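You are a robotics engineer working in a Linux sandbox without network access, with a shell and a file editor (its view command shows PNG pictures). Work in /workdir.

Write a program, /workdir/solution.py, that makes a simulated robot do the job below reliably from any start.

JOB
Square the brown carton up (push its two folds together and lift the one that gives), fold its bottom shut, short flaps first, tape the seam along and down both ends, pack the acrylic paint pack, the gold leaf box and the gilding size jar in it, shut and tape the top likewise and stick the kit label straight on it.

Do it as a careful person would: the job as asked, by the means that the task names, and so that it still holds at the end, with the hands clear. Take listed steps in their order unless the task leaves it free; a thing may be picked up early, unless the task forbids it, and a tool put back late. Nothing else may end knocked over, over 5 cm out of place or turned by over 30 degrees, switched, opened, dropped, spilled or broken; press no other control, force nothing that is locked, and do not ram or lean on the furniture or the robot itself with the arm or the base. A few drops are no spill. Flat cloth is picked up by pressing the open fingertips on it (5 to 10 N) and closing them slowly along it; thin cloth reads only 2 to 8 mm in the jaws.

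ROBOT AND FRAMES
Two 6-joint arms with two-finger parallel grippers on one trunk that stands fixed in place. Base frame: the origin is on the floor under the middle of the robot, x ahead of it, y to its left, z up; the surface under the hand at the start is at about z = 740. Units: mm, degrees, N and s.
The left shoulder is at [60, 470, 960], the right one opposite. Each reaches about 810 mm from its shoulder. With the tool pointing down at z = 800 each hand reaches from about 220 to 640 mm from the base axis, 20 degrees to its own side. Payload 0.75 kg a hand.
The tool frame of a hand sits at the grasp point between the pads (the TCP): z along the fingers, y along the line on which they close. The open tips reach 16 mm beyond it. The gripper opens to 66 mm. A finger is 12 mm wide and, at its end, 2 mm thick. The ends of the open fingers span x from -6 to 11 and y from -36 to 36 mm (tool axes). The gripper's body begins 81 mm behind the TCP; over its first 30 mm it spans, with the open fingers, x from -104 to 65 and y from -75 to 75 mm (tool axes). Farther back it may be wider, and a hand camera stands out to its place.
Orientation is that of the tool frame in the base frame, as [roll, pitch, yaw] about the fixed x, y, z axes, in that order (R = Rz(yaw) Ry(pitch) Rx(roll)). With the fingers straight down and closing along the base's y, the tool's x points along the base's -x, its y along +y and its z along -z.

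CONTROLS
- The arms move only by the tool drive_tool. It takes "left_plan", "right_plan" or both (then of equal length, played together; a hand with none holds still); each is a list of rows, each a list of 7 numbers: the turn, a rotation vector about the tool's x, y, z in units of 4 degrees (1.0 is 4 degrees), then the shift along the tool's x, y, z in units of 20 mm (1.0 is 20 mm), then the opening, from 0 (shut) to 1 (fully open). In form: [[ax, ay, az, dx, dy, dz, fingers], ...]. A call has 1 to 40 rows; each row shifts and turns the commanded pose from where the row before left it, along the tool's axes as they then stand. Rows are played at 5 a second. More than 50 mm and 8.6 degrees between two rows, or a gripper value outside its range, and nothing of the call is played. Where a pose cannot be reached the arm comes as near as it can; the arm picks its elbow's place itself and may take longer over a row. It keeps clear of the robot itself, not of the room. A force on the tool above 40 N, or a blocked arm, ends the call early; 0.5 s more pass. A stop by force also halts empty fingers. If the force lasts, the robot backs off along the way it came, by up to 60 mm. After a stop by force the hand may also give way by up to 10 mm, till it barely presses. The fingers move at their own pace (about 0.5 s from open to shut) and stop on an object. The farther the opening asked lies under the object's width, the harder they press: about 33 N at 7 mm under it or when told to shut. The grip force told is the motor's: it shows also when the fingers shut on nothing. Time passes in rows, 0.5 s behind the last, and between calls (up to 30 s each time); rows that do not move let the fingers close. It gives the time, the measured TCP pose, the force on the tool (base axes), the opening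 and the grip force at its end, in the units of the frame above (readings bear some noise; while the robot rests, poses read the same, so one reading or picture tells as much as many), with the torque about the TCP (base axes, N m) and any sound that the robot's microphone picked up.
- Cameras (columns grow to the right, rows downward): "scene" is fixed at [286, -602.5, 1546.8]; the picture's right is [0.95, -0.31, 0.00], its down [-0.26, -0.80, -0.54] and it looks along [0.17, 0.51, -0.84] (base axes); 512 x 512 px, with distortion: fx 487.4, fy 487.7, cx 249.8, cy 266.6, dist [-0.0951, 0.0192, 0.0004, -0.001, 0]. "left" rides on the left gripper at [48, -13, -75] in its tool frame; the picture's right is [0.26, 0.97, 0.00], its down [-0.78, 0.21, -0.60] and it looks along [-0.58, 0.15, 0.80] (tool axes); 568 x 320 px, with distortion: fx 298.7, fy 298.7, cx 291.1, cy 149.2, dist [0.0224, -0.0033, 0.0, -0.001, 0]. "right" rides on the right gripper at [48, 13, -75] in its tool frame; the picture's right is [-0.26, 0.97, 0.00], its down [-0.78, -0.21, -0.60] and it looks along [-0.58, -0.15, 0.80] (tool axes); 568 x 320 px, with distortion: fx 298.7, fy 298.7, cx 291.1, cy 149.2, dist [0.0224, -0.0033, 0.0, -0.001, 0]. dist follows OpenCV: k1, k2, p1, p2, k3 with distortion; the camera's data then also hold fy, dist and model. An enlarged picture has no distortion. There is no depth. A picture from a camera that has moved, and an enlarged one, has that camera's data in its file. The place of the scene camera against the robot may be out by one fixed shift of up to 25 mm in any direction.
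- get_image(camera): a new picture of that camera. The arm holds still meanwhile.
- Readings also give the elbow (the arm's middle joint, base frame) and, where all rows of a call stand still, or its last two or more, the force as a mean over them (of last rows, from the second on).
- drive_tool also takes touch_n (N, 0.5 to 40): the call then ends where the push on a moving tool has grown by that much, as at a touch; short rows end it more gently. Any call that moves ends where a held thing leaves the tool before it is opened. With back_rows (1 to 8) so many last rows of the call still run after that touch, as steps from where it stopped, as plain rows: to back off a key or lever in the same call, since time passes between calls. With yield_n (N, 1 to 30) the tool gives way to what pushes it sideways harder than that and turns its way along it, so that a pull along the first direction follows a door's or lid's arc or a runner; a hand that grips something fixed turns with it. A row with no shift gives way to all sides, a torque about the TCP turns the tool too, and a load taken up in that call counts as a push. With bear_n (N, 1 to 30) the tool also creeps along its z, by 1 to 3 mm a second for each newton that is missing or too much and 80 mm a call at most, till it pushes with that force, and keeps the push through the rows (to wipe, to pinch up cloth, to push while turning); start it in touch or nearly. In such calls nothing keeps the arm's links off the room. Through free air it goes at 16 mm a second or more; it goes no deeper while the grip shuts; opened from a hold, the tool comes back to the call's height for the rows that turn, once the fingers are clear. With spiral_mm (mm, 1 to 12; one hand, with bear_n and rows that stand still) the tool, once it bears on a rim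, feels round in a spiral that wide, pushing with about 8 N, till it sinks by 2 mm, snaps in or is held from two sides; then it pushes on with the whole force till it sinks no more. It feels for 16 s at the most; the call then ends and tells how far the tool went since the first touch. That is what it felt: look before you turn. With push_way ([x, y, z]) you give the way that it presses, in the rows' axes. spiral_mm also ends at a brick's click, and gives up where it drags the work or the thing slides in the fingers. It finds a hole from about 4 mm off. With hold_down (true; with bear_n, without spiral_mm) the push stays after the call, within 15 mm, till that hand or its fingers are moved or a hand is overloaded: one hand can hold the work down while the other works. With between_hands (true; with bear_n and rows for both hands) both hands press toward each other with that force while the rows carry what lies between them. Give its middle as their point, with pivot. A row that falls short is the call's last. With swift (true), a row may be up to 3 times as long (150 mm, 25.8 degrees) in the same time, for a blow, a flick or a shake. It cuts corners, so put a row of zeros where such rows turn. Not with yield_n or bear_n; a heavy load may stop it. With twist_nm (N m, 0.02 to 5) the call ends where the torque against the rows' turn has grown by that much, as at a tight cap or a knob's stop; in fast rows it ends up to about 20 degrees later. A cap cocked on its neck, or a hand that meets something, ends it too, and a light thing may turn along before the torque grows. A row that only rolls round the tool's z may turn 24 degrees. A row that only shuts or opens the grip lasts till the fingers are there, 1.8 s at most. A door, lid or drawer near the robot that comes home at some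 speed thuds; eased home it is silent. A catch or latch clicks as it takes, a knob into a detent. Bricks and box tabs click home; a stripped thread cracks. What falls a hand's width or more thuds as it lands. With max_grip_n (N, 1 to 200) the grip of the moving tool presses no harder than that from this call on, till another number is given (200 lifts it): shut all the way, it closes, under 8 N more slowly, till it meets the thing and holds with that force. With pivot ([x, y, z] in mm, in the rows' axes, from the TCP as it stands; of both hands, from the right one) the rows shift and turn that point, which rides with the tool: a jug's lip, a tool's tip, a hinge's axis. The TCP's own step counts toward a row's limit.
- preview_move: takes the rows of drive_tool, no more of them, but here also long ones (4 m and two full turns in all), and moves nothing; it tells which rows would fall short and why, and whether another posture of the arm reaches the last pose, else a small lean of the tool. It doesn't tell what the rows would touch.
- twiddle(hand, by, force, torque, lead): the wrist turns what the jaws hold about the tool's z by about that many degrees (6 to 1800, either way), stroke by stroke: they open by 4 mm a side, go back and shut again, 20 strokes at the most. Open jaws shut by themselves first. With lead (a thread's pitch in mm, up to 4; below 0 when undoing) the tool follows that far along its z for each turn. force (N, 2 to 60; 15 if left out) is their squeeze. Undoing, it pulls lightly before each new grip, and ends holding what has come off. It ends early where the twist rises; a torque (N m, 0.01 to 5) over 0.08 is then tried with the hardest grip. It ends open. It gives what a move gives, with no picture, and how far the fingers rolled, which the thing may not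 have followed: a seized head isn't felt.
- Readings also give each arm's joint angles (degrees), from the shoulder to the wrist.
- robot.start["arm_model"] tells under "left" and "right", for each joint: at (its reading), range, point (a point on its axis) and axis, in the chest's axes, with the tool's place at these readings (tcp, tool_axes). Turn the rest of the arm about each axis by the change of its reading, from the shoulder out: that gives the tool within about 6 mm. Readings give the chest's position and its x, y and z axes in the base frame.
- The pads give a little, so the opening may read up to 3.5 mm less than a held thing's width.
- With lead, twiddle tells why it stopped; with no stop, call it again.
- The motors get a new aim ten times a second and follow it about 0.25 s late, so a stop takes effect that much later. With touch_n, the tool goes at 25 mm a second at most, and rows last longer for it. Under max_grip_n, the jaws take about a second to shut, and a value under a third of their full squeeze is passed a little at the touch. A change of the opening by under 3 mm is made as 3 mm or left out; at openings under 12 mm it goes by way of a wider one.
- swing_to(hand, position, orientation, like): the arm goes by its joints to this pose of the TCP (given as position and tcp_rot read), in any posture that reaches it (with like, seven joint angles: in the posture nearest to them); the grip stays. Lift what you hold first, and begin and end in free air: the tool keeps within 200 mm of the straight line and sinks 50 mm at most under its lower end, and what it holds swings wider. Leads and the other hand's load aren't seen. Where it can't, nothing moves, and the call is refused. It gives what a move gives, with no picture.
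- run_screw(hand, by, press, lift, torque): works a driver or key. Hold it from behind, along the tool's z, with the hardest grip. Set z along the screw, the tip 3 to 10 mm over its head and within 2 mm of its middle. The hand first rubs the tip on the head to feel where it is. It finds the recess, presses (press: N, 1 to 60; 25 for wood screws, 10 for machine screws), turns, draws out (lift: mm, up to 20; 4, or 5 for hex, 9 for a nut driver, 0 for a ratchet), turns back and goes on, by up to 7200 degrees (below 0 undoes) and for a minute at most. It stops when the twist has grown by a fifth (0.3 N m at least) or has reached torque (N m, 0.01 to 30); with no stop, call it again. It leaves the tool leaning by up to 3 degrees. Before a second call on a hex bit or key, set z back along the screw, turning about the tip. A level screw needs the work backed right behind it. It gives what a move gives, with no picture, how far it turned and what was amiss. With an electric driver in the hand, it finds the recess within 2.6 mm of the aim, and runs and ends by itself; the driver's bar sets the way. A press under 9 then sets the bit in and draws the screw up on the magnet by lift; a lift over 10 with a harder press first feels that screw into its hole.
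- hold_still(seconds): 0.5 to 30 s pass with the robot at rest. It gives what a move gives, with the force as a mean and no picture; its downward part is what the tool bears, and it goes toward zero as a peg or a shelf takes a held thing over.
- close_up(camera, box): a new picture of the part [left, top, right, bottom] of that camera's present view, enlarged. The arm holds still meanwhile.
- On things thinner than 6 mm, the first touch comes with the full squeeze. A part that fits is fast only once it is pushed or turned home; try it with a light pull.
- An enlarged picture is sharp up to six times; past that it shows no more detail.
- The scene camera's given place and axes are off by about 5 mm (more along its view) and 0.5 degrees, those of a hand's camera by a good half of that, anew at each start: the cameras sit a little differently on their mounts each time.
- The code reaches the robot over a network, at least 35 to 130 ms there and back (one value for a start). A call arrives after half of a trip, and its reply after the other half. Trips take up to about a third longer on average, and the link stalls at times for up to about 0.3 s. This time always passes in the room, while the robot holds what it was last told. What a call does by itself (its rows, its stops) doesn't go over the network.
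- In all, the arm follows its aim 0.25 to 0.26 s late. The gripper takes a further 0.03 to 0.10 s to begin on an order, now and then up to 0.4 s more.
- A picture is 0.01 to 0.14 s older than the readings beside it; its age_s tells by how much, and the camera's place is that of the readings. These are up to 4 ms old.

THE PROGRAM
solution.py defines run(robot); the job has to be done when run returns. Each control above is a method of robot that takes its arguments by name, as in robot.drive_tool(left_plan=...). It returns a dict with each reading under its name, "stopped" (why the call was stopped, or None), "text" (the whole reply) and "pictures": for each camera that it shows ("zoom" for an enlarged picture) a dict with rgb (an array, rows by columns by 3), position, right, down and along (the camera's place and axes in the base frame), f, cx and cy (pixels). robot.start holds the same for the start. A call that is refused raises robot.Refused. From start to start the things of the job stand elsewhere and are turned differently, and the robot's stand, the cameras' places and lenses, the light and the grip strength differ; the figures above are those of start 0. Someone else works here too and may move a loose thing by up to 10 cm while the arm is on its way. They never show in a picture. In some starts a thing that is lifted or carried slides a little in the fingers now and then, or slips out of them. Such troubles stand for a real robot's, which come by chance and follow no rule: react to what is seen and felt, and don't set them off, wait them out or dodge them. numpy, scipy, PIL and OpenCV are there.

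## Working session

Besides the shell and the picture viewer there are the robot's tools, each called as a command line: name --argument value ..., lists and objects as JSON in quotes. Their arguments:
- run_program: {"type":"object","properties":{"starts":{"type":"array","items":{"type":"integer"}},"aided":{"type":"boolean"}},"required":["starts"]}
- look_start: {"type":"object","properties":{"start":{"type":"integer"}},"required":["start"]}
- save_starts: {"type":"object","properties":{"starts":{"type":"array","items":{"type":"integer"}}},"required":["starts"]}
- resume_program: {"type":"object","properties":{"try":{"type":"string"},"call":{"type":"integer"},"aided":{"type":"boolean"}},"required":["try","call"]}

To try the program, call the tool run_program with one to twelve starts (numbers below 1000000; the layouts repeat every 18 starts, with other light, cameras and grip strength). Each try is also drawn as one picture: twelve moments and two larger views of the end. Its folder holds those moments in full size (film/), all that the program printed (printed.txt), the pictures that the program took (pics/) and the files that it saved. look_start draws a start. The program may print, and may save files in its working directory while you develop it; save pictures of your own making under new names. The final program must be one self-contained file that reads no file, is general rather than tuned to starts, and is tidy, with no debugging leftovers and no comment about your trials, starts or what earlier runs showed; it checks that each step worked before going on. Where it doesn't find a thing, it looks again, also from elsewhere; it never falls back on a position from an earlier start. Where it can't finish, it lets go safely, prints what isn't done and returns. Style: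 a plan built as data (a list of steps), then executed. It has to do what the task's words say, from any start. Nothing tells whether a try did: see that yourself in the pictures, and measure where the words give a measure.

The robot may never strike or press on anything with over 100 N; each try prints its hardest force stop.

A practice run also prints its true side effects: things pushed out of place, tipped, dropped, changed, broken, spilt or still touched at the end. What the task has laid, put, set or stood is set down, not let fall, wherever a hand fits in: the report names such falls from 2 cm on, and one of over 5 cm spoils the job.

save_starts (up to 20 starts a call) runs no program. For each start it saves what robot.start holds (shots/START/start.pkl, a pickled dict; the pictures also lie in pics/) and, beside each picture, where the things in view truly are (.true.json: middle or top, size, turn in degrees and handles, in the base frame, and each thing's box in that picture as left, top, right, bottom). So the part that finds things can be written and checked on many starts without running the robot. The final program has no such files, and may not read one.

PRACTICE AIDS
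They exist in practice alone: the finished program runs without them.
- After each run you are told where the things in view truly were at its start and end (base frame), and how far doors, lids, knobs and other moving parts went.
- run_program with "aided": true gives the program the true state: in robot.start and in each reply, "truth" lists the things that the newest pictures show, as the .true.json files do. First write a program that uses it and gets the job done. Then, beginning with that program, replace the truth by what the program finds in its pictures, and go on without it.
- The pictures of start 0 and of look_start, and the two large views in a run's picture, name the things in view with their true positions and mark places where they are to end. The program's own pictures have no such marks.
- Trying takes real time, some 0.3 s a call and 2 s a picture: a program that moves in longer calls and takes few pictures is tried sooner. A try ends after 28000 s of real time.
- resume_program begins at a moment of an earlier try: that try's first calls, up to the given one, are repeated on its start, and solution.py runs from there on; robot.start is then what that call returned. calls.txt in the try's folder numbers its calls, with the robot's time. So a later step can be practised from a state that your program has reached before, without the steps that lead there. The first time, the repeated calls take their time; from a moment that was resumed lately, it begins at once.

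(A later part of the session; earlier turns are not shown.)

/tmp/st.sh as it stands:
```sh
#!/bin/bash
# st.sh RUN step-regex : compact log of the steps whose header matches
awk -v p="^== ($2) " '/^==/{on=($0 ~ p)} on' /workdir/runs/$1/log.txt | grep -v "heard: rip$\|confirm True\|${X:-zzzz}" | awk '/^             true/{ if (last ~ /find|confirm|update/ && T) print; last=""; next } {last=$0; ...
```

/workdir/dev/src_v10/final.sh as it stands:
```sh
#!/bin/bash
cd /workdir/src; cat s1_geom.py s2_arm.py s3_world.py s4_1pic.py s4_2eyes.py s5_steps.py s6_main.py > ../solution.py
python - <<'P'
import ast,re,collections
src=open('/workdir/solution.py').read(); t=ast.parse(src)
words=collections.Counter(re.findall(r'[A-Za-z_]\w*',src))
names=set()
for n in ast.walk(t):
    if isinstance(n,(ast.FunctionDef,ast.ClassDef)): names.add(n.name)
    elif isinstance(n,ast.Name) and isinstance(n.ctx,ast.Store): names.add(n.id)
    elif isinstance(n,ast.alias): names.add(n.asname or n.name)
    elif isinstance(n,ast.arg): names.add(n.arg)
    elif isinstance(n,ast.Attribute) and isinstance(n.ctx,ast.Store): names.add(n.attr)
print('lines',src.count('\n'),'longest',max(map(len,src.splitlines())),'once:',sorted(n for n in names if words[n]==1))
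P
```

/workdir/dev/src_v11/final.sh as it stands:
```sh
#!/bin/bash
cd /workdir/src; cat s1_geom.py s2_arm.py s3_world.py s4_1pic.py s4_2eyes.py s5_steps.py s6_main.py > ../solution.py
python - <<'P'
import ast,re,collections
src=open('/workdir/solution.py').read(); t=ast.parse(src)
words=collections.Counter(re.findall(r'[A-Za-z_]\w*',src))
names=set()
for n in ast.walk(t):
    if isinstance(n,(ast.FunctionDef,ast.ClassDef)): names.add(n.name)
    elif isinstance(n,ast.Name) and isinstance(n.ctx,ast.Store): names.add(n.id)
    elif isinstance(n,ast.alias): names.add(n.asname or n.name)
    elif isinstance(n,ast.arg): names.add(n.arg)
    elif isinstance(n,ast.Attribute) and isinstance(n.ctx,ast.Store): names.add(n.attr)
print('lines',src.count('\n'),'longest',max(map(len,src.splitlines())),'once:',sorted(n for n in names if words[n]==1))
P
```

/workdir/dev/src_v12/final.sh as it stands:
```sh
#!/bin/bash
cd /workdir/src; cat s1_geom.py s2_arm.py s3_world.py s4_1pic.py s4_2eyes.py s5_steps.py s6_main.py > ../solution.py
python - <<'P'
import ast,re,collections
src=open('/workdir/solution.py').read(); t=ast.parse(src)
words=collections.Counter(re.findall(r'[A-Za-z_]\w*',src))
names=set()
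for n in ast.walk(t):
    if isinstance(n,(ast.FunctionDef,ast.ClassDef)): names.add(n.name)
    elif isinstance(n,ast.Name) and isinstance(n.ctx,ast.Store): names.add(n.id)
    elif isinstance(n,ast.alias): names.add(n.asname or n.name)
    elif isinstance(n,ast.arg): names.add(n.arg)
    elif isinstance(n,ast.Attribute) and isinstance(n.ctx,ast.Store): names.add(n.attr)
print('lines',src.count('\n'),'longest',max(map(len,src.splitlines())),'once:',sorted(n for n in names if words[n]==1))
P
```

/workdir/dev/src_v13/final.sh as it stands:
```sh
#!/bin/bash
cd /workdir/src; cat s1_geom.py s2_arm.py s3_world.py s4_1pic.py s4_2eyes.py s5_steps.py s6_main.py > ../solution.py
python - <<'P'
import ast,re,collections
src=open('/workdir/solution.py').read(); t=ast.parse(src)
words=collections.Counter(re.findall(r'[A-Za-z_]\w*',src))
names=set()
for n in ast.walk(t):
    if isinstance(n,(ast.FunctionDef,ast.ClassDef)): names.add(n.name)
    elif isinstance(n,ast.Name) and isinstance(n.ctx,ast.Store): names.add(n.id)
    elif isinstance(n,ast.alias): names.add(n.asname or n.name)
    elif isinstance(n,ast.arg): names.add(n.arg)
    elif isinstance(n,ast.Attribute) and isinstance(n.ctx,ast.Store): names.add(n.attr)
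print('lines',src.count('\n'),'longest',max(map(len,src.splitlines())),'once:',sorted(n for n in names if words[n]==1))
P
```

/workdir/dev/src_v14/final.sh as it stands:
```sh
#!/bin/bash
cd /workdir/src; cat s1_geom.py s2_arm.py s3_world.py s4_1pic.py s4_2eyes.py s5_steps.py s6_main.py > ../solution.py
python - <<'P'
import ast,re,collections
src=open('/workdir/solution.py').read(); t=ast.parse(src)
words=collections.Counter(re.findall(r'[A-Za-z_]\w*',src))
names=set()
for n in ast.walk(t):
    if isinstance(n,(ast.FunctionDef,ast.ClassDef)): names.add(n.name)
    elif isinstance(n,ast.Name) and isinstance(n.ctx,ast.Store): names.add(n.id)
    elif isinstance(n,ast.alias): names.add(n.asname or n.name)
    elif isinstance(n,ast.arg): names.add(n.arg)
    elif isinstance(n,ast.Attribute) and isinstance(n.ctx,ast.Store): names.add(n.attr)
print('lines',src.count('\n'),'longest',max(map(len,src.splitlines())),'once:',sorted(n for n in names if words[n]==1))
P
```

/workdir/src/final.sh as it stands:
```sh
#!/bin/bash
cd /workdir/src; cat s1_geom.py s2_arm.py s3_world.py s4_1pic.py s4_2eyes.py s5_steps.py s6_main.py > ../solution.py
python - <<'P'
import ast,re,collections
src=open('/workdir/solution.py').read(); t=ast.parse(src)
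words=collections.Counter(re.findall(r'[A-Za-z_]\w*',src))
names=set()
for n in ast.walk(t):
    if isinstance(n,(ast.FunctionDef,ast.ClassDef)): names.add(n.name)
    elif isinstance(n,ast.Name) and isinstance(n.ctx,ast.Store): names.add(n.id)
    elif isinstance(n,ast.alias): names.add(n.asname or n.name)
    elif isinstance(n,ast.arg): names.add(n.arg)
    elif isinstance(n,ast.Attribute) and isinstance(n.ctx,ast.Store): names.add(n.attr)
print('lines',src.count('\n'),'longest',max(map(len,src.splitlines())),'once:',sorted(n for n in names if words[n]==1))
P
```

run_program --starts '[3009,3020,3007,3017,3013,3014,3016,3019]' --aided true

```text
start 3009: the program ran to its end; ended at 1038 s after 567 calls; force stops 0; side effects: none; picture: runs/118_start3009/film.png
truly, at the start (base frame, mm): brown carton middle [368.0, -118.0, 742.0], turned -62.0 degrees; acrylic paint pack middle [390.0, 236.0, 754.0], turned -79.0 degrees; brown carton inside top [329.0, -139.0, 818.0], turned -62.0 degrees; gold leaf box middle [362.0, 88.0, 756.0], turned -61.0 degrees; gilding size jar middle [454.0, 45.0, 760.0], turned 97.0 degrees; kit label middle [533.0, 110.0, 815.0], turned -88.0 degrees; brown carton left wall middle [354.0, -92.0, 748.0], turned to 2.0 degrees (shut 90.0, open 0.0); brown carton left top flap middle [428.0, -51.0, 748.0], turned to 0.0 degrees (shut 90.0, open 0.0); brown carton front top flap middle [446.0, -76.0, 742.0], turned to 0.0 degrees (shut 90.0, open 0.0); brown carton left bottom flap middle [279.0, -132.0, 748.0], turned to 0.0 degrees (shut 90.0, open 0.0); brown carton back wall middle [439.0, -250.0, 751.0], turned to 178.0 degrees (shut 90.0, open 0.0); brown carton front bottom flap middle [290.0, -160.0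, 742.0], turned to 0.0 degrees (shut 90.0, open 0.0); brown carton back top flap middle [518.0, -208.0, 751.0], turned to 0.0 degrees (shut 90.0, open 0.0); brown carton back bottom flap middle [361.0, -292.0, 751.0], turned to 0.0 degrees (shut 90.0, open 0.0); label feeder middle [559.0, 111.0, 777.0], turned -88.0 degrees; red tape gun middle [432.0, -470.0, 769.0], turned -12.0 degrees
truly, at the end (base frame, mm): brown carton middle [311.0, -212.0, 866.0], turned -60.0 degrees; acrylic paint pack middle [390.0, 237.0, 754.0], turned -79.0 degrees; brown carton inside top [377.0, -174.0, 911.0], turned -60.0 degrees; gold leaf box middle [428.0, 139.0, 770.0], turned -48.0 degrees; gilding size jar middle [276.0, 412.0, 761.0], turned -172.0 degrees; kit label middle [533.0, 110.0, 815.0], turned -88.0 degrees; brown carton left bottom flap middle [342.0, -118.0, 914.0], turned to 88.7 degrees (shut 90.0, open 0.0); brown carton front bottom flap middle [337.0, -197.0, 940.0], turned to 53.1 degrees (shut 90.0, open 0.0); brown carton back bottom flap middle [420.0, -156.0, 940.0], turned to 53.2 degrees (shut 90.0, open 0.0); brown carton left wall middle [325.0, -84.0, 866.0], turned to 87.5 degrees (shut 90.0, open 0.0); brown carton right bottom flap middle [414.0, -235.0, 914.0], turned to 88.8 degrees (shut 90.0, open 0.0); brown carton back wall middle [446.0, -140.0, 866.0], turned to 92.5 degrees (shut 90.0, open 0.0); brown carton left top flap middle [325.0, -84.0, 782.0], turned to 0.0 degrees (shut 90.0, open 0.0); brown carton right wall middle [432.0, -268.0, 866.0], turned to 87.5 degrees (shut 90.0, open 0.0); red tape gun middle [547.0, -531.0, 769.0], turned -25.0 degrees; brown carton right top flap middle [432.0, -268.0, 782.0], turned to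 1.5 degrees (shut 90.0, open 0.0)
truly, parts that move: brown carton left wall turns from 90 (shut) to 0 (open) degrees: 2 at the start, 2 to 133.8 on the way, 87.5 at the end; brown carton left top flap turns from 90 (shut) to 0 (open) degrees: 0 at the start, 0 to 0 on the way, 0 at the end; brown carton front top flap turns from 90 (shut) to 0 (open) degrees: 0 at the start, -1.5 to 0.8 on the way, -0.4 at the end; brown carton left bottom flap turns from 90 (shut) to 0 (open) degrees: 0 at the start, 0 to 121.6 on the way, 88.7 at the end; brown carton back wall turns from 90 (shut) to 0 (open) degrees: 178 at the start, 46.2 to 178 on the way, 92.5 at the end; brown carton front bottom flap turns from 90 (shut) to 0 (open) degrees: 0 at the start, 0 to 90.3 on the way, 53.1 at the end; brown carton back top flap turns from 90 (shut) to 0 (open) degrees: 0 at the start, -1.2 to 3 on the way, 3 at the end; brown carton back bottom flap turns from 90 (shut) to 0 (open) degrees: 0 at the start, -0.5 to 90.3 on the way, 53.2 at the end
Setback at 'lay the flat carton ready': a move was stopped: stopped in row 6 (left hand): the held thing left the tool; the commanded pose is now the measured one

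start 3020: the program ran to its end; ended at 1052 s after 591 calls; force stops 0; side effects: none; picture: runs/118_start3020/film.png
truly, at the start (base frame, mm): brown carton middle [390.0, -251.0, 742.0], turned -95.0 degrees; acrylic paint pack middle [460.0, -21.0, 754.0], turned 67.0 degrees; brown carton inside top [345.0, -247.0, 818.0], turned -95.0 degrees; gold leaf box middle [324.0, 27.0, 756.0], turned 105.0 degrees; gilding size jar middle [377.0, 176.0, 760.0], turned -17.0 degrees; kit label middle [579.0, -43.0, 815.0], turned -94.0 degrees; brown carton back wall middle [378.0, -400.0, 751.0], turned to 178.0 degrees (shut 90.0, open 0.0); brown carton left wall middle [392.0, -221.0, 748.0], turned to 2.0 degrees (shut 90.0, open 0.0); brown carton back top flap middle [467.0, -407.0, 751.0], turned to 0.0 degrees (shut 90.0, open 0.0); brown carton front top flap middle [478.0, -258.0, 742.0], turned to 0.0 degrees (shut 90.0, open 0.0); brown carton left top flap middle [477.0, -227.0, 748.0], turned to 0.0 degrees (shut 90.0, open 0.0); brown carton back bottom flap middle [289.0, -393.0, 751.0], turned to 0.0 degrees (shut 90.0, open 0.0); brown carton front bottom flap middle [301.0, -244.0, 742.0], turned to 0.0 degrees (shut 90.0, open 0.0); brown carton left bottom flap middle [308.0, -214.0, 748.0], turned to 0.0 degrees (shut 90.0, open 0.0); red tape gun middle [523.0, -616.0, 769.0], turned -1.0 degrees; label feeder middle [605.0, -45.0, 777.0], turned -94.0 degrees
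truly, at the end (base frame, mm): brown carton middle [316.0, -201.0, 866.0], turned -60.0 degrees; acrylic paint pack middle [453.0, 268.0, 754.0], turned 178.0 degrees; brown carton inside top [383.0, -162.0, 911.0], turned -60.0 degrees; gold leaf box middle [328.0, 268.0, 756.0], turned -90.0 degrees; gilding size jar middle [377.0, 176.0, 760.0], turned -17.0 degrees; kit label middle [579.0, -43.0, 815.0], turned -94.0 degrees; red tape gun middle [595.0, -548.0, 789.0], turned 116.0 degrees; label feeder middle [605.0, -45.0, 777.0], turned -94.0 degrees; brown carton left wall middle [330.0, -73.0, 866.0], turned to 87.5 degrees (shut 90.0, open 0.0); brown carton left bottom flap middle [348.0, -107.0, 914.0], turned to 88.7 degrees (shut 90.0, open 0.0); brown carton back wall middle [452.0, -129.0, 866.0], turned to 92.5 degrees (shut 90.0, open 0.0); brown carton back bottom flap middle [426.0, -144.0, 940.0], turned to 53.1 degrees (shut 90.0, open 0.0); brown carton left top flap middle [330.0, -73.0, 782.0], turned to 0.0 degrees (shut 90.0, open 0.0); brown carton back top flap middle [451.0, -130.0, 778.0], turned to 1.9 degrees (shut 90.0, open 0.0); brown carton right bottom flap middle [420.0, -224.0, 914.0], turned to 88.7 degrees (shut 90.0, open 0.0); brown carton front bottom flap middle [343.0, -186.0, 940.0], turned to 53.1 degrees (shut 90.0, open 0.0)
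truly, parts that move: brown carton back wall turns from 90 (shut) to 0 (open) degrees: 178 at the start, 47.2 to 178 on the way, 92.5 at the end; brown carton left wall turns from 90 (shut) to 0 (open) degrees: 2 at the start, 2 to 132.8 on the way, 87.5 at the end; brown carton back top flap turns from 90 (shut) to 0 (open) degrees: 0 at the start, -1.4 to 2.3 on the way, 1.9 at the end; brown carton front top flap turns from 90 (shut) to 0 (open) degrees: 0 at the start, -0.8 to 1.6 on the way, -0.3 at the end; brown carton left top flap turns from 90 (shut) to 0 (open) degrees: 0 at the start, 0 to 0 on the way, 0 at the end; brown carton back bottom flap turns from 90 (shut) to 0 (open) degrees: 0 at the start, -0.5 to 90.3 on the way, 53.1 at the end; brown carton front bottom flap turns from 90 (shut) to 0 (open) degrees: 0 at the start, -0.3 to 90.3 on the way, 53.1 at the end; brown carton left bottom flap turns from 90 (shut) to 0 (open) degrees: 0 at the start, 0 to 123.3 on the way, 88.7 at the end

start 3007: the program ran to its end; ended at 959 s after 522 calls; force stops 0; side effects: none; picture: runs/118_start3007/film.png
truly, at the start (base frame, mm): brown carton middle [537.0, -142.0, 742.0], turned -95.0 degrees; acrylic paint pack middle [425.0, 234.0, 754.0], turned 60.0 degrees; brown carton inside top [492.0, -138.0, 818.0], turned -95.0 degrees; gold leaf box middle [480.0, 83.0, 756.0], turned 150.0 degrees; gilding size jar middle [600.0, 207.0, 760.0], turned 169.0 degrees; kit label middle [646.0, 70.0, 815.0], turned -104.0 degrees; brown carton front bottom flap middle [448.0, -134.0, 742.0], turned to 0.0 degrees (shut 90.0, open 0.0); brown carton left bottom flap middle [455.0, -104.0, 748.0], turned to 0.0 degrees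 (shut 90.0, open 0.0); brown carton back bottom flap middle [434.0, -283.0, 751.0], turned to 0.0 degrees (shut 90.0, open 0.0); brown carton right bottom flap middle [435.0, -314.0, 744.0], turned to -0.0 degrees (shut 90.0, open 0.0); label feeder middle [671.0, 64.0, 777.0], turned -104.0 degrees; brown carton left wall middle [540.0, -112.0, 748.0], turned to 2.0 degrees (shut 90.0, open 0.0); brown carton back wall middle [522.0, -292.0, 751.0], turned to 178.0 degrees (shut 90.0, open 0.0); brown carton right wall middle [520.0, -322.0, 744.0], turned to 2.0 degrees (shut 90.0, open 0.0)
truly, at the end (base frame, mm): brown carton middle [350.0, -209.0, 866.0], turned -59.0 degrees; acrylic paint pack middle [425.0, 234.0, 754.0], turned 60.0 degrees; gold leaf box middle [480.0, 83.0, 756.0], turned 150.0 degrees; gilding size jar middle [600.0, 207.0, 760.0], turned 169.0 degrees; kit label middle [646.0, 70.0, 815.0], turned -104.0 degrees; brown carton left wall middle [362.0, -80.0, 866.0], turned to 87.6 degrees (shut 90.0, open 0.0); brown carton left bottom flap middle [381.0, -114.0, 914.0], turned to 88.7 degrees (shut 90.0, open 0.0); brown carton front bottom flap middle [376.0, -193.0, 940.0], turned to 52.9 degrees (shut 90.0, open 0.0); brown carton right bottom flap middle [454.0, -230.0, 914.0], turned to 88.7 degrees (shut 90.0, open 0.0); brown carton right wall middle [472.0, -263.0, 866.0], turned to 87.6 degrees (shut 90.0, open 0.0); brown carton back bottom flap middle [458.0, -151.0, 940.0], turned to 53.1 degrees (shut 90.0, open 0.0); brown carton left top flap middle [362.0, -80.0, 782.0], turned to -0.0 degrees (shut 90.0, open 0.0); brown carton back wall middle [485.0, -135.0, 866.0], turned to 92.4 degrees (shut 90.0, open 0.0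); brown carton right top flap middle [471.0, -263.0, 782.0], turned to 1.4 degrees (shut 90.0, open 0.0); brown carton front top flap middle [349.0, -209.0, 778.0], turned to -0.6 degrees (shut 90.0, open 0.0); brown carton back top flap middle [484.0, -135.0, 778.0], turned to 1.8 degrees (shut 90.0, open 0.0)
truly, parts that move: brown carton front bottom flap turns from 90 (shut) to 0 (open) degrees: 0 at the start, -0.1 to 90.2 on the way, 52.9 at the end; brown carton left bottom flap turns from 90 (shut) to 0 (open) degrees: 0 at the start, 0 to 119 on the way, 88.7 at the end; brown carton back bottom flap turns from 90 (shut) to 0 (open) degrees: 0 at the start, -2.1 to 90.3 on the way, 53.1 at the end; brown carton right bottom flap turns from 90 (shut) to 0 (open) degrees: -0 at the start, -0 to 127.3 on the way, 88.7 at the end; brown carton left wall turns from 90 (shut) to 0 (open) degrees: 2 at the start, 2 to 133 on the way, 87.6 at the end; brown carton back wall turns from 90 (shut) to 0 (open) degrees: 178 at the start, 47 to 178 on the way, 92.4 at the end; brown carton right wall turns from 90 (shut) to 0 (open) degrees: 2 at the start, 2 to 133 on the way, 87.6 at the end; brown carton left top flap turns from 90 (shut) to 0 (open) degrees: 0 at the start, 0 to 0 on the way, -0 at the end

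start 3017: the program ran to its end; ended at 1110 s after 595 calls; force stops 0; side effects: none; picture: runs/118_start3017/film.png
truly, at the start (base frame, mm): brown carton middle [522.0, -210.0, 742.0], turned -88.0 degrees; acrylic paint pack middle [376.0, 101.0, 754.0], turned -70.0 degrees; brown carton inside top [478.0, -211.0, 818.0], turned -88.0 degrees; gold leaf box middle [324.0, -68.0, 756.0], turned 129.0 degrees; gilding size jar middle [542.0, 107.0, 760.0], turned 46.0 degrees; kit label middle [544.0, -11.0, 815.0], turned -89.0 degrees; brown carton left bottom flap middle [436.0, -182.0, 748.0], turned to 0.0 degrees (shut 90.0, open 0.0); brown carton front bottom flap middle [433.0, -213.0, 742.0], turned to 0.0 degrees (shut 90.0, open 0.0); brown carton back bottom flap middle [438.0, -363.0, 751.0], turned to 0.0 degrees (shut 90.0, open 0.0); brown carton left wall middle [521.0, -180.0, 748.0], turned to 2.0 degrees (shut 90.0, open 0.0); brown carton back wall middle [527.0, -360.0, 751.0], turned to 178.0 degrees (shut 90.0, open 0.0); brown carton left top flap middle [606.0, -177.0, 748.0], turned to 0.0 degrees (shut 90.0, open 0.0); brown carton front top flap middle [611.0, -207.0, 742.0], turned to 0.0 degrees (shut 90.0, open 0.0); brown carton back top flap middle [616.0, -357.0, 751.0], turned to 0.0 degrees (shut 90.0, open 0.0); label feeder middle [570.0, -11.0, 777.0], turned -89.0 degrees
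truly, at the end (base frame, mm): brown carton middle [309.0, -189.0, 866.0], turned -57.0 degrees; acrylic paint pack middle [395.0, 260.0, 754.0], turned 91.0 degrees; gold leaf box middle [295.0, 253.0, 756.0], turned -89.0 degrees; gilding size jar middle [542.0, 107.0, 760.0], turned 46.0 degrees; kit label middle [545.0, -11.0, 815.0], turned -89.0 degrees; brown carton back bottom flap middle [415.0, -126.0, 940.0], turned to 53.1 degrees (shut 90.0, open 0.0); brown carton left bottom flap middle [335.0, -93.0, 914.0], turned to 88.7 degrees (shut 90.0, open 0.0); brown carton back wall middle [440.0, -110.0, 866.0], turned to 92.5 degrees (shut 90.0, open 0.0); brown carton front bottom flap middle [334.0, -172.0, 940.0], turned to 53.1 degrees (shut 90.0, open 0.0); brown carton left wall middle [316.0, -60.0, 866.0], turned to 87.5 degrees (shut 90.0, open 0.0); brown carton right bottom flap middle [414.0, -206.0, 914.0], turned to 88.7 degrees (shut 90.0, open 0.0); brown carton right wall middle [433.0, -239.0, 866.0], turned to 87.5 degrees (shut 90.0, open 0.0); brown carton back top flap middle [444.0, -107.0, 777.0], turned to -8.3 degrees (shut 90.0, open 0.0); brown carton left top flap middle [321.0, -69.0, 783.0], turned to 16.2 degrees (shut 90.0, open 0.0); label feeder middle [571.0, -11.0, 777.0], turned -89.0 degrees; brown carton right top flap middle [432.0, -238.0, 781.0], turned to 1.0 degrees (shut 90.0, open 0.0)
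truly, parts that move: brown carton left bottom flap turns from 90 (shut) to 0 (open) degrees: 0 at the start, 0 to 124.1 on the way, 88.7 at the end; brown carton front bottom flap turns from 90 (shut) to 0 (open) degrees: 0 at the start, -0.1 to 90.3 on the way, 53.1 at the end; brown carton back bottom flap turns from 90 (shut) to 0 (open) degrees: 0 at the start, -0.4 to 90.3 on the way, 53.1 at the end; brown carton left wall turns from 90 (shut) to 0 (open) degrees: 2 at the start, 2 to 135 on the way, 87.5 at the end; brown carton back wall turns from 90 (shut) to 0 (open) degrees: 178 at the start, 45 to 178 on the way, 92.5 at the end; brown carton left top flap turns from 90 (shut) to 0 (open) degrees: 0 at the start, 0 to 32.7 on the way, 16.2 at the end; brown carton front top flap turns from 90 (shut) to 0 (open) degrees: 0 at the start, -0.4 to 0.9 on the way, 0 at the end; brown carton back top flap turns from 90 (shut) to 0 (open) degrees: 0 at the start, -24.3 to 0 on the way, -8.3 at the end

start 3013: the program ran to its end; ended at 995 s after 548 calls; force stops 1, the hardest at 40 N; side effects: none; picture: runs/118_start3013/film.png
truly, at the start (base frame, mm): acrylic paint pack middle [398.0, 305.0, 754.0], turned -95.0 degrees; brown carton inside top [478.0, -11.0, 818.0], turned -97.0 degrees; gold leaf box middle [350.0, 167.0, 756.0], turned -64.0 degrees; gilding size jar middle [547.0, 320.0, 760.0], turned -120.0 degrees; kit label middle [585.0, 182.0, 815.0], turned -67.0 degrees; brown carton back bottom flap middle [415.0, -154.0, 751.0], turned to 0.0 degrees (shut 90.0, open 0.0); brown carton right bottom flap middle [415.0, -184.0, 744.0], turned to -0.0 degrees (shut 90.0, open 0.0); brown carton front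 bottom flap middle [434.0, -5.0, 742.0], turned to 0.0 degrees (shut 90.0, open 0.0); brown carton left bottom flap middle [441.0, 24.0, 748.0], turned to 0.0 degrees (shut 90.0, open 0.0); brown carton back wall middle [503.0, -165.0, 751.0], turned to 178.0 degrees (shut 90.0, open 0.0); brown carton right wall middle [499.0, -195.0, 744.0], turned to 2.0 degrees (shut 90.0, open 0.0); label feeder middle [609.0, 193.0, 777.0], turned -67.0 degrees; brown carton left wall middle [526.0, 14.0, 748.0], turned to 2.0 degrees (shut 90.0, open 0.0); brown carton back top flap middle [591.0, -176.0, 751.0], turned to 0.0 degrees (shut 90.0, open 0.0); brown carton right top flap middle [584.0, -205.0, 744.0], turned to -0.0 degrees (shut 90.0, open 0.0); brown carton front top flap middle [610.0, -27.0, 742.0], turned to 0.0 degrees (shut 90.0, open 0.0)
truly, at the end (base frame, mm): brown carton middle [301.0, -195.0, 866.0], turned -59.0 degrees; acrylic paint pack middle [398.0, 305.0, 754.0], turned -95.0 degrees; gilding size jar middle [547.0, 320.0, 760.0], turned -120.0 degrees; kit label middle [585.0, 182.0, 815.0], turned -67.0 degrees; brown carton right wall middle [423.0, -250.0, 866.0], turned to 87.4 degrees (shut 90.0, open 0.0); brown carton right bottom flap middle [405.0, -216.0, 914.0], turned to 88.8 degrees (shut 90.0, open 0.0); brown carton front bottom flap middle [327.0, -179.0, 940.0], turned to 53.1 degrees (shut 90.0, open 0.0); brown carton left bottom flap middle [331.0, -100.0, 914.0], turned to 88.8 degrees (shut 90.0, open 0.0); brown carton left wall middle [313.0, -67.0, 866.0], turned to 87.4 degrees (shut 90.0, open 0.0); brown carton back bottom flap middle [409.0, -137.0, 940.0], turned to 53.2 degrees (shut 90.0, open 0.0); brown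 carton right top flap middle [423.0, -250.0, 782.0], turned to 0.4 degrees (shut 90.0, open 0.0); brown carton back wall middle [435.0, -121.0, 866.0], turned to 92.6 degrees (shut 90.0, open 0.0); red tape gun middle [458.0, -538.0, 767.0], turned 141.0 degrees; brown carton left top flap middle [313.0, -67.0, 782.0], turned to 0.0 degrees (shut 90.0, open 0.0); brown carton front top flap middle [301.0, -195.0, 778.0], turned to 0.4 degrees (shut 90.0, open 0.0); brown carton back top flap middle [435.0, -122.0, 778.0], turned to 1.1 degrees (shut 90.0, open 0.0)
truly, parts that move: brown carton back bottom flap turns from 90 (shut) to 0 (open) degrees: 0 at the start, 0 to 90.3 on the way, 53.2 at the end; brown carton right bottom flap turns from 90 (shut) to 0 (open) degrees: -0 at the start, -0 to 124.8 on the way, 88.8 at the end; brown carton front bottom flap turns from 90 (shut) to 0 (open) degrees: 0 at the start, -0.5 to 90.3 on the way, 53.1 at the end; brown carton left bottom flap turns from 90 (shut) to 0 (open) degrees: 0 at the start, 0 to 120.7 on the way, 88.8 at the end; brown carton back wall turns from 90 (shut) to 0 (open) degrees: 178 at the start, 48.7 to 178 on the way, 92.6 at the end; brown carton right wall turns from 90 (shut) to 0 (open) degrees: 2 at the start, 2 to 131.3 on the way, 87.4 at the end; brown carton left wall turns from 90 (shut) to 0 (open) degrees: 2 at the start, 2 to 131.3 on the way, 87.4 at the end; brown carton back top flap turns from 90 (shut) to 0 (open) degrees: 0 at the start, -0.9 to 1.6 on the way, 1.1 at the end

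start 3014: the program ran to its end; ended at 948 s after 514 calls; force stops 0; side effects: none; picture: runs/118_start3014/film.png
truly, at the start (base frame, mm): brown carton middle [460.0, -75.0, 742.0], turned -90.0 degrees; acrylic paint pack middle [429.0, 278.0, 754.0], turned -23.0 degrees; brown carton inside top [415.0, -75.0, 818.0], turned -90.0 degrees; gold leaf box middle [326.0, 116.0, 756.0], turned -108.0 degrees; gilding size jar middle [459.0, 153.0, 760.0], turned -18.0 degrees; kit label middle [555.0, 140.0, 815.0], turned -90.0 degrees; brown carton left bottom flap middle [375.0, -45.0, 748.0], turned to 0.0 degrees (shut 90.0, open 0.0); brown carton front bottom flap middle [371.0, -75.0, 742.0], turned to 0.0 degrees (shut 90.0, open 0.0); brown carton back bottom flap middle [371.0, -225.0, 751.0], turned to 0.0 degrees (shut 90.0, open 0.0); brown carton left wall middle [460.0, -45.0, 748.0], turned to 2.0 degrees (shut 90.0, open 0.0); brown carton right bottom flap middle [375.0, -255.0, 744.0], turned to -0.0 degrees (shut 90.0, open 0.0); brown carton back wall middle [460.0, -225.0, 751.0], turned to 178.0 degrees (shut 90.0, open 0.0); label feeder middle [581.0, 140.0, 777.0], turned -90.0 degrees; brown carton right wall middle [460.0, -255.0, 744.0], turned to 2.0 degrees (shut 90.0, open 0.0); brown carton left top flap middle [545.0, -45.0, 748.0], turned to 0.0 degrees (shut 90.0, open 0.0); brown carton front top flap middle [549.0, -75.0, 742.0], turned to 0.0 degrees (shut 90.0, open 0.0)
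truly, at the end (base frame, mm): brown carton middle [315.0, -196.0, 866.0], turned -56.0 degrees; acrylic paint pack middle [429.0, 278.0, 754.0], turned -23.0 degrees; gold leaf box middle [323.0, 405.0, 756.0], turned -90.0 degrees; gilding size jar middle [459.0, 153.0, 760.0], turned -18.0 degrees; kit label middle [555.0, 140.0, 815.0], turned -90.0 degrees; red tape gun middle [392.0, -543.0, 767.0], turned 105.0 degrees; brown carton right wall middle [440.0, -244.0, 866.0], turned to 87.4 degrees (shut 90.0, open 0.0); brown carton right bottom flap middle [420.0, -212.0, 914.0], turned to 88.8 degrees (shut 90.0, open 0.0); brown carton front bottom flap middle [340.0, -179.0, 940.0], turned to 53.1 degrees (shut 90.0, open 0.0); label feeder middle [581.0, 140.0, 777.0], turned -90.0 degrees; brown carton right top flap middle [439.0, -244.0, 782.0], turned to 1.2 degrees (shut 90.0, open 0.0); brown carton back bottom flap middle [421.0, -133.0, 940.0], turned to 53.2 degrees (shut 90.0, open 0.0); brown carton front top flap middle [315.0, -196.0, 778.0], turned to 0.0 degrees (shut 90.0, open 0.0); brown carton back wall middle [446.0, -116.0, 866.0], turned to 92.6 degrees (shut 90.0, open 0.0); brown carton left bottom flap middle [341.0, -100.0, 914.0], turned to 88.8 degrees (shut 90.0, open 0.0); brown carton back top flap middle [445.0, -116.0, 778.0], turned to 1.2 degrees (shut 90.0, open 0.0)
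truly, parts that move: brown carton left bottom flap turns from 90 (shut) to 0 (open) degrees: 0 at the start, 0 to 121.5 on the way, 88.8 at the end; brown carton front bottom flap turns from 90 (shut) to 0 (open) degrees: 0 at the start, 0 to 90.3 on the way, 53.1 at the end; brown carton back bottom flap turns from 90 (shut) to 0 (open) degrees: 0 at the start, -0.9 to 90.3 on the way, 53.2 at the end; brown carton left wall turns from 90 (shut) to 0 (open) degrees: 2 at the start, 2 to 133.5 on the way, 87.4 at the end; brown carton right bottom flap turns from 90 (shut) to 0 (open) degrees: -0 at the start, -0 to 127.4 on the way, 88.8 at the end; brown carton back wall turns from 90 (shut) to 0 (open) degrees: 178 at the start, 46.5 to 178 on the way, 92.6 at the end; brown carton right wall turns from 90 (shut) to 0 (open) degrees: 2 at the start, 2 to 133.5 on the way, 87.4 at the end; brown carton left top flap turns from 90 (shut) to 0 (open) degrees: 0 at the start, 0 to 0 on the way, 0 at the end

start 3016: the program ran to its end; ended at 1023 s after 540 calls; force stops 0; side effects: none; picture: runs/118_start3016/film.png
truly, at the start (base frame, mm): brown carton middle [498.0, -78.0, 742.0], turned -128.0 degrees; acrylic paint pack middle [420.0, 303.0, 754.0], turned -57.0 degrees; brown carton inside top [463.0, -51.0, 818.0], turned -128.0 degrees; gold leaf box middle [338.0, 129.0, 756.0], turned 168.0 degrees; gilding size jar middle [313.0, 271.0, 760.0], turned -34.0 degrees; kit label middle [565.0, 180.0, 815.0], turned -90.0 degrees; brown carton back bottom flap middle [336.0, -141.0, 751.0], turned to 0.0 degrees (shut 90.0, open 0.0); brown carton front bottom flap middle [428.0, -24.0, 742.0], turned to 0.0 degrees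 (shut 90.0, open 0.0); brown carton right bottom flap middle [320.0, -167.0, 744.0], turned to -0.0 degrees (shut 90.0, open 0.0); label feeder middle [591.0, 180.0, 777.0], turned -90.0 degrees; brown carton left bottom flap middle [450.0, -2.0, 748.0], turned to 0.0 degrees (shut 90.0, open 0.0); brown carton back wall middle [405.0, -196.0, 751.0], turned to 178.0 degrees (shut 90.0, open 0.0); brown carton right wall middle [387.0, -220.0, 744.0], turned to 2.0 degrees (shut 90.0, open 0.0); brown carton left wall middle [517.0, -55.0, 748.0], turned to 2.0 degrees (shut 90.0, open 0.0); brown carton back top flap middle [475.0, -251.0, 751.0], turned to 0.0 degrees (shut 90.0, open 0.0); brown carton right top flap middle [453.0, -272.0, 744.0], turned to -0.0 degrees (shut 90.0, open 0.0)
truly, at the end (base frame, mm): brown carton middle [334.0, -193.0, 866.0], turned -56.0 degrees; acrylic paint pack middle [420.0, 303.0, 754.0], turned -57.0 degrees; gold leaf box middle [317.0, 411.0, 756.0], turned -90.0 degrees; gilding size jar middle [313.0, 271.0, 760.0], turned -34.0 degrees; kit label middle [565.0, 180.0, 815.0], turned -90.0 degrees; label feeder middle [591.0, 180.0, 777.0], turned -90.0 degrees; brown carton right bottom flap middle [439.0, -210.0, 914.0], turned to 88.7 degrees (shut 90.0, open 0.0); brown carton right wall middle [459.0, -242.0, 866.0], turned to 87.5 degrees (shut 90.0, open 0.0); brown carton back bottom flap middle [440.0, -130.0, 940.0], turned to 53.1 degrees (shut 90.0, open 0.0); brown carton back wall middle [465.0, -113.0, 866.0], turned to 92.5 degrees (shut 90.0, open 0.0); brown carton left bottom flap middle [360.0, -97.0, 914.0], turned to 88.7 degrees (shut 90.0, open 0.0); red tape gun middle [633.0, -491.0, 789.0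], turned 134.0 degrees; brown carton left wall middle [340.0, -64.0, 866.0], turned to 87.5 degrees (shut 90.0, open 0.0); brown carton front bottom flap middle [359.0, -177.0, 940.0], turned to 52.7 degrees (shut 90.0, open 0.0); brown carton back top flap middle [464.0, -114.0, 778.0], turned to 1.7 degrees (shut 90.0, open 0.0); brown carton right top flap middle [459.0, -242.0, 782.0], turned to -0.3 degrees (shut 90.0, open 0.0)
truly, parts that move: brown carton back bottom flap turns from 90 (shut) to 0 (open) degrees: 0 at the start, -1 to 90.3 on the way, 53.1 at the end; brown carton front bottom flap turns from 90 (shut) to 0 (open) degrees: 0 at the start, -0.1 to 90 on the way, 52.7 at the end; brown carton right bottom flap turns from 90 (shut) to 0 (open) degrees: -0 at the start, -0 to 126.3 on the way, 88.7 at the end; brown carton left bottom flap turns from 90 (shut) to 0 (open) degrees: 0 at the start, 0 to 117.2 on the way, 88.7 at the end; brown carton back wall turns from 90 (shut) to 0 (open) degrees: 178 at the start, 48.1 to 178 on the way, 92.5 at the end; brown carton right wall turns from 90 (shut) to 0 (open) degrees: 2 at the start, 2 to 131.9 on the way, 87.5 at the end; brown carton left wall turns from 90 (shut) to 0 (open) degrees: 2 at the start, 2 to 131.9 on the way, 87.5 at the end; brown carton back top flap turns from 90 (shut) to 0 (open) degrees: 0 at the start, -1.8 to 1.7 on the way, 1.7 at the end

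start 3019: the program ran to its end; ended at 983 s after 523 calls; force stops 0; side effects: none; picture: runs/118_start3019/film.png
truly, at the start (base frame, mm): brown carton middle [410.0, -125.0, 742.0], turned -90.0 degrees; acrylic paint pack middle [320.0, 199.0, 754.0], turned 149.0 degrees; brown carton inside top [365.0, -125.0, 818.0], turned -90.0 degrees; gilding size jar middle [423.0, 211.0, 760.0], turned 166.0 degrees; kit label middle [505.0, 90.0, 815.0], turned -90.0 degrees; brown carton back wall middle [410.0, -275.0, 751.0], turned to 178.0 degrees (shut 90.0, open 0.0); brown carton back top flap middle [499.0, -275.0, 751.0], turned to 0.0 degrees (shut 90.0, open 0.0); brown carton right wall middle [410.0, -305.0, 744.0], turned to 2.0 degrees (shut 90.0, open 0.0); brown carton right top flap middle [495.0, -305.0, 744.0], turned to -0.0 degrees (shut 90.0, open 0.0); brown carton back bottom flap middle [321.0, -275.0, 751.0], turned to 0.0 degrees (shut 90.0, open 0.0); brown carton right bottom flap middle [325.0, -305.0, 744.0], turned to -0.0 degrees (shut 90.0, open 0.0); brown carton front top flap middle [499.0, -125.0, 742.0], turned to 0.0 degrees (shut 90.0, open 0.0); label feeder middle [531.0, 90.0, 777.0], turned -90.0 degrees; brown carton left wall middle [410.0, -95.0, 748.0], turned to 2.0 degrees (shut 90.0, open 0.0); brown carton left top flap middle [495.0, -95.0, 748.0], turned to 0.0 degrees (shut 90.0, open 0.0); brown carton front bottom flap middle [321.0, -125.0, 742.0], turned to 0.0 degrees (shut 90.0, open 0.0)
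truly, at the end (base frame, mm): brown carton middle [313.0, -197.0, 866.0], turned -59.0 degrees; acrylic paint pack middle [320.0, 199.0, 754.0], turned 149.0 degrees; gold leaf box middle [304.0, 353.0, 756.0], turned -1.0 degrees; gilding size jar middle [423.0, 211.0, 760.0], turned 166.0 degrees; kit label middle [505.0, 90.0, 815.0], turned -90.0 degrees; brown carton left wall middle [326.0, -69.0, 866.0], turned to 87.4 degrees (shut 90.0, open 0.0); brown carton left bottom flap middle [344.0, -103.0, 914.0], turned to 88.8 degrees (shut 90.0, open 0.0); label feeder middle [531.0, 90.0, 777.0], turned -90.0 degrees; brown carton right wall middle [435.0, -253.0, 866.0], turned to 87.4 degrees (shut 90.0, open 0.0); brown carton right bottom flap middle [417.0, -219.0, 914.0], turned to 88.8 degrees (shut 90.0, open 0.0); brown carton back bottom flap middle [422.0, -140.0, 940.0], turned to 53.1 degrees (shut 90.0, open 0.0); brown carton back wall middle [448.0, -124.0, 866.0], turned to 92.6 degrees (shut 90.0, open 0.0); brown carton left top flap middle [326.0, -69.0, 782.0], turned to -0.0 degrees (shut 90.0, open 0.0); brown carton front bottom flap middle [339.0, -182.0, 940.0], turned to 52.8 degrees (shut 90.0, open 0.0); brown carton right top flap middle [435.0, -252.0, 782.0], turned to 1.0 degrees (shut 90.0, open 0.0); brown carton back top flap middle [447.0, -125.0, 778.0], turned to 1.3 degrees (shut 90.0, open 0.0)
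truly, parts that move: brown carton back wall turns from 90 (shut) to 0 (open) degrees: 178 at the start, 47.2 to 178 on the way, 92.6 at the end; brown carton back top flap turns from 90 (shut) to 0 (open) degrees: 0 at the start, -0.6 to 1.6 on the way, 1.3 at the end; brown carton right wall turns from 90 (shut) to 0 (open) degrees: 2 at the start, 2 to 132.8 on the way, 87.4 at the end; brown carton right top flap turns from 90 (shut) to 0 (open) degrees: -0 at the start, -0 to 4.4 on the way, 1 at the end; brown carton back bottom flap turns from 90 (shut) to 0 (open) degrees: 0 at the start, 0 to 90.3 on the way, 53.1 at the end; brown carton right bottom flap turns from 90 (shut) to 0 (open) degrees: -0 at the start, -0 to 125 on the way, 88.8 at the end; brown carton front top flap turns from 90 (shut) to 0 (open) degrees: 0 at the start, -1.6 to 1.3 on the way, 0 at the end; brown carton left wall turns from 90 (shut) to 0 (open) degrees: 2 at the start, 2 to 132.8 on the way, 87.4 at the end
```

```bash
cd /workdir; src/final.sh; for d in runs/118_*; do echo "$d: $(grep -c '^shut True' $d/log.txt) ok; $(grep '^!!\|^NOT SET\|^shut False\|STOP' $d/log.txt | cut -c1-110 | tr '\n' '|')"; grep '^GUN' $d/log.txt; done
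```

```text
lines 2967 longest 118 once: ['__getitem__']
runs/118_start3007: 3 ok; !! let_go cannot find the tape gun|
GUN {'name': 'red tape gun', 'centre': [561.0, -555.0, 789.0], 'size': [307.0, 125.0, 58.0], 'yaw': 106.0, 'tilt': 90, 'foot_top_z': [676.0, 903.0], 'handles': [[587.0, -645.0, 772.0]]}
runs/118_start3009: 3 ok;       STOP stopped in row 6 (left hand): the held thing left the tool; the commanded pose is now the measured |!! Setback at 'lay the flat carton ready': a move was stopped: stopped in row 6 (left hand): the held thing le|
GUN {'name': 'red tape gun', 'centre': [432.0, -470.0, 769.0], 'size': [307.0, 125.0, 58.0], 'yaw': -12.0, 'tilt': 0, 'foot_top_z': [740.0, 798.0], 'handles': [[337.0, -468.0, 769.0]]}
runs/118_start3013: 3 ok;       STOP stopped in row 12 (left hand): the force on the tool passed its limit at 40 N (the readings are fro|!! let_go cannot find the tape gun|
GUN {'name': 'red tape gun', 'centre': [458.0, -538.0, 767.0], 'size': [307.0, 125.0, 58.0], 'yaw': 141.0, 'tilt': 176, 'foot_top_z': [727.0, 808.0], 'handles': [[520.0, -610.0, 761.0]]}
runs/118_start3014: 3 ok;       STOP stopped in row 9 (right hand): the held thing left the tool; the commanded pose is now the measured|!! let_go cannot find the tape gun|
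GUN {'name': 'red tape gun', 'centre': [391.0, -543.0, 767.0], 'size': [307.0, 125.0, 58.0], 'yaw': 105.0, 'tilt': 176, 'foot_top_z': [726.0, 808.0], 'handles': [[399.0, -638.0, 761.0]]}
runs/118_start3016: 3 ok; !! let_go cannot find the tape gun|
GUN {'name': 'red tape gun', 'centre': [633.0, -491.0, 789.0], 'size': [307.0, 125.0, 58.0], 'yaw': 134.0, 'tilt': 90, 'foot_top_z': [676.0, 903.0], 'handles': [[698.0, -559.0, 772.0]]}
runs/118_start3017: 3 ok; !! let_go cannot find the tape gun|
GUN {'name': 'red tape gun', 'centre': [589.0, -498.0, 789.0], 'size': [307.0, 125.0, 58.0], 'yaw': 110.0, 'tilt': 90, 'foot_top_z': [676.0, 903.0], 'handles': [[621.0, -586.0, 772.0]]}
runs/118_start3019: 3 ok;       STOP stopped in row 9 (right hand): the held thing left the tool; the commanded pose is now the measured|!! let_go cannot find the tape gun|
GUN {'name': 'red tape gun', 'centre': [622.0, -526.0, 789.0], 'size': [307.0, 125.0, 58.0], 'yaw': 135.0, 'tilt': 90, 'foot_top_z': [676.0, 903.0], 'handles': [[688.0, -592.0, 772.0]]}
runs/118_start3020: 3 ok; NOT SET|!! let_go cannot find the tape gun|
GUN {'name': 'red tape gun', 'centre': [595.0, -548.0, 789.0], 'size': [307.0, 125.0, 58.0], 'yaw': 116.0, 'tilt': 90, 'foot_top_z': [676.0, 903.0], 'handles': [[636.0, -632.0, 772.0]]}
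```

```bash
cd /workdir; W=170 /tmp/st.sh 118_start3009 '1' | head -50; grep -n "STOP" -B12 -A3 runs/118_start3013/log.txt | grep -v "  true" | cut -c1-190; ls runs/118_start3009/look_0[01]*.jpg | xargs -n1 basename | tr '\n' ' '
```

```text
== 1 lay the flat carton ready (call 63, t 191)
 69 confirm False [0/60 d15.0 n1 p2] gold leaf box [363.4 92.1] -61 err [-63.1 -26] -2.2
 72 find None [63/97 d1.8 n12 p3] gold leaf box [428.4 118.4] -59 err [1.9 0.4] -0.2
 90 in l [420 129 760] e[0.8 -0.9 1.5] r0.4 F[2 -1 3] w65.9
 true ly [403.6 -184 746.5] x [47.5 -88 0.2] z [-88 -47.5 0] sh 2 fl [0 0]
 93 shut l [420 129 758] e[1.1 -1.2 0.4] r0.6 F[2 -1 5] w50.6
 STOP stopped in row 6 (left hand): the held thing left the tool; the commanded pose is now the measured one
 94 lift l [420 127 841] e[0 0 0] r0.0 F[1 -1 0] w31.7
!! Setback at 'lay the flat carton ready': a move was stopped: stopped in row 6 (left hand): the held thing left the tool; the commanded pose is now the measured one
 true ly [403.6 -184 746.5] x [47.5 -88 0.2] z [-88 -47.5 0] sh 2 fl [0 0]
 97 away r [419 -405 1177] e[-2 1.4 5.5] r2.4 F[-7 -2 -8] w65.9
 98 away l [407 135 917] e[2.4 -0.7 9.3] r1.1 F[0 0 -5] w12.0
 98 find raised [18/20 d5.2 n6 p2] gold leaf box [427.7 118.5] -59 err [-2.7 -24.6] -11.3
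 144 find None [102/105 d0.9 n1 p1] ly [407.2 -180.3 746.1] x [47.6 -87.9 0] z [-87.9 -47.6 0] sh 2 fl [0 0]
== 1 lay the flat carton ready (call 145, t 384)
 145 find None [60/72 d1.0 n2 p3] gilding size jar [454.4 49.3] 0 err [-2.2 0.1] 0.0
 160 in l [457 48 766] e[-0.7 0.1 -0.6] r0.1 F[0 0 4] w65.9
 true ly [403.6 -184 746.5] x [47.5 -88 0.2] z [-88 -47.5 0] sh 2 fl [0 0]
 163 shut l [456 47 764] e[-0.9 -0.4 -2.6] r0.1 F[5 -5 4] w47.7
 164 lift l [456 48 841] e[-1.3 0.9 -5.6] r0.4 F[1 -2 -5] w47.8
 169 down l [276 416 769] e[0.8 -1.3 0.6] r0.4 F[2 -1 2] w47.7
 171 leave l [277 417 860] e[2.2 -0.2 3.4] r0.8 F[-2 -2 -4] w56.6
 171 find None [26/29 d1.2 n2 p2] gilding size jar [274.8 415.4] 0 err [-2.9 -0.3] 0.0
 173 find None [151/151 d0.8 n1 p1] ly [407.2 -180.1 746.1] x [47.9 -87.8 0] z [-87.8 -47.9 0] sh 2 fl [0 0]
 188 take l [332 -83 758] e[2 -3.1 4] r0.6 F[-2 3 10] w0.0 | r [448 -289 756] e[2.8 1.7 2.2] r0.7 F[-4 -3 14] w0.0
 189 move l [357 -77 753] e[2 2.6 -0.6] r0.6 F[-4 6 4] w0.0 | r [365 -324 759] e[10 -4.4 4.6] r3.2 F[6 3 0] w0.0
 194 leave l [347 -89 829] e[-8.4 -9 5.2] r1.3 F[0 1 -5] w0.0 | r [350 -312 827] e[-5.2 8.4 2.9] r2.0 F[-2 0 -6] w0.0
 194 find None [204/211 d1.0 n1 p3] ly [378.9 -203.5 746.1] x [1.9 -100 0] z [-100 -1.9 0] sh 2 fl [0 0]
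193-shut True
194-== 7 drop (call 479)
195-     481 confirm True [153/203 d0.8 n1 p3] tape gun [ 501.6 -376.8] -1 err [1.3 0.2] -0.4
196-     487 confirm True [115/169 d0.8 n1 p3] tape gun [ 501.  -376.4] -0 err [0.7 0.6] 0.3
197-   491 in       r [ 470 -394  758] e[-0.5  0.1 -1.2] r0.2 F[-5  0  5] w35.9
199-   494 shut     r [ 471 -393  758] e[ 0.4  0.9 -1.3] r0.3 F[-3  0  5] w21.9
200-   495 lift     r [ 468 -395  856] e[-2.8 -1.4 -3.3] r0.4 F[ -1   1 -10] w21.7
201-   502 seat     r [ 362 -307 1064] e[ 1.2  0.6 -2.8] r1.0 F[-6 -5 -7] w21.7
202-   503 round    r [ 485 -296 1045] e[ 0.   1.2 -5.9] r0.9 F[-7 -2 -7] w21.7
203-      heard: thud
204-   506 away     r [ 486 -298 1095] e[ 1.4 -0.3 -5.7] r0.7 F[ 1 -1 -9] w21.7
205:      STOP stopped in row 12 (left hand): the force on the tool passed its limit at 40 N (the readings are from after the stop); the commanded pose is now the measured one
206-   508 away     r [ 471 -388 1067] e[ 0.9 -2.6 16.7] r3.0 F[ 0 -1 -5] w11.6
207-   509 away     l [ 335 -110 1020] e[-5.4 -5.9 44. ] r5.2 F[ 1 -1 -5] w62.1
208-     509 find raised [29/95 d5.2 n6 p2] tape gun [ 536.6 -373.3] -7 err [ 74.4 160.9] 31.7
look_0064_confirm.jpg look_0069_confirm.jpg look_0072_find.jpg look_0081_confirm.jpg look_0087_confirm.jpg look_0098_find.jpg look_0144_find.jpg look_0145_find.jpg look_0153_confirm.jpg look_0157_confirm.jpg look_0171_find.jpg look_0173_find.jpg look_0176_confirm.jpg look_0184_confirm.jpg look_0194_find.jpg look_0199_confirm.jpg 
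```

```bash
cd /workdir; python /tmp/seen.py 118_start3009 '(428,139,765)' 96 150 left,zoom; grep -h "gold leaf" runs/118_start3009/pics/*.true.json 2>/dev/null | head -2; cat /tmp/seen.py | head -20
```

```text
12
import sys,glob,json,numpy as np,cv2,os
run=sys.argv[1]; P=np.array(eval(sys.argv[2]),float); lo,hi=(int(a) for a in sys.argv[3:5]); cams=sys.argv[5].split(',') if len(sys.argv)>5 else ['left','right']
out=[]
for f in sorted(glob.glob(f'/workdir/runs/{run}/pics/*.json')):
    n=int(os.path.basename(f).split('_')[0]); cam=os.path.basename(f).split('_')[1][:-5]
    if not lo<=n<=hi or cam not in cams: continue
    d=json.load(open(f)); d=d.get('camera',d) if isinstance(d.get('camera'),dict) else d
    if 'position' not in d: continue
    v=P-d['position']; z=v@d['along']; fx=d.get('f',d.get('fx'))
    if z<=0: continue
    u=d['cx']+fx*(v@d['right'])/z; w=d['cy']+fx*(v@d['down'])/z
    im=cv2.imread(f[:-5]+'.png'); H,W=im.shape[:2]
    if not(0<u<W and 0<w<H): continue
    r=int(fx*110/z); im=cv2.copyMakeBorder(im,r,r,r,r,0); c=cv2.resize(im[int(w):int(w)+2*r,int(u):int(u)+2*r],(230,230),interpolation=cv2.INTER_AREA)
    cv2.putText(c,f'{n} {cam}',(4,16),0,.55,(0,255,255),1); out.append(c)
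out=out[:40]; print(len(out))
while len(out)%8: out.append(np.zeros_like(out[0]))
cv2.imwrite('/workdir/v/a.jpg',np.vstack([np.hstack(out[i:i+8]) for i in range(0,len(out),8)]),[1,88])
```

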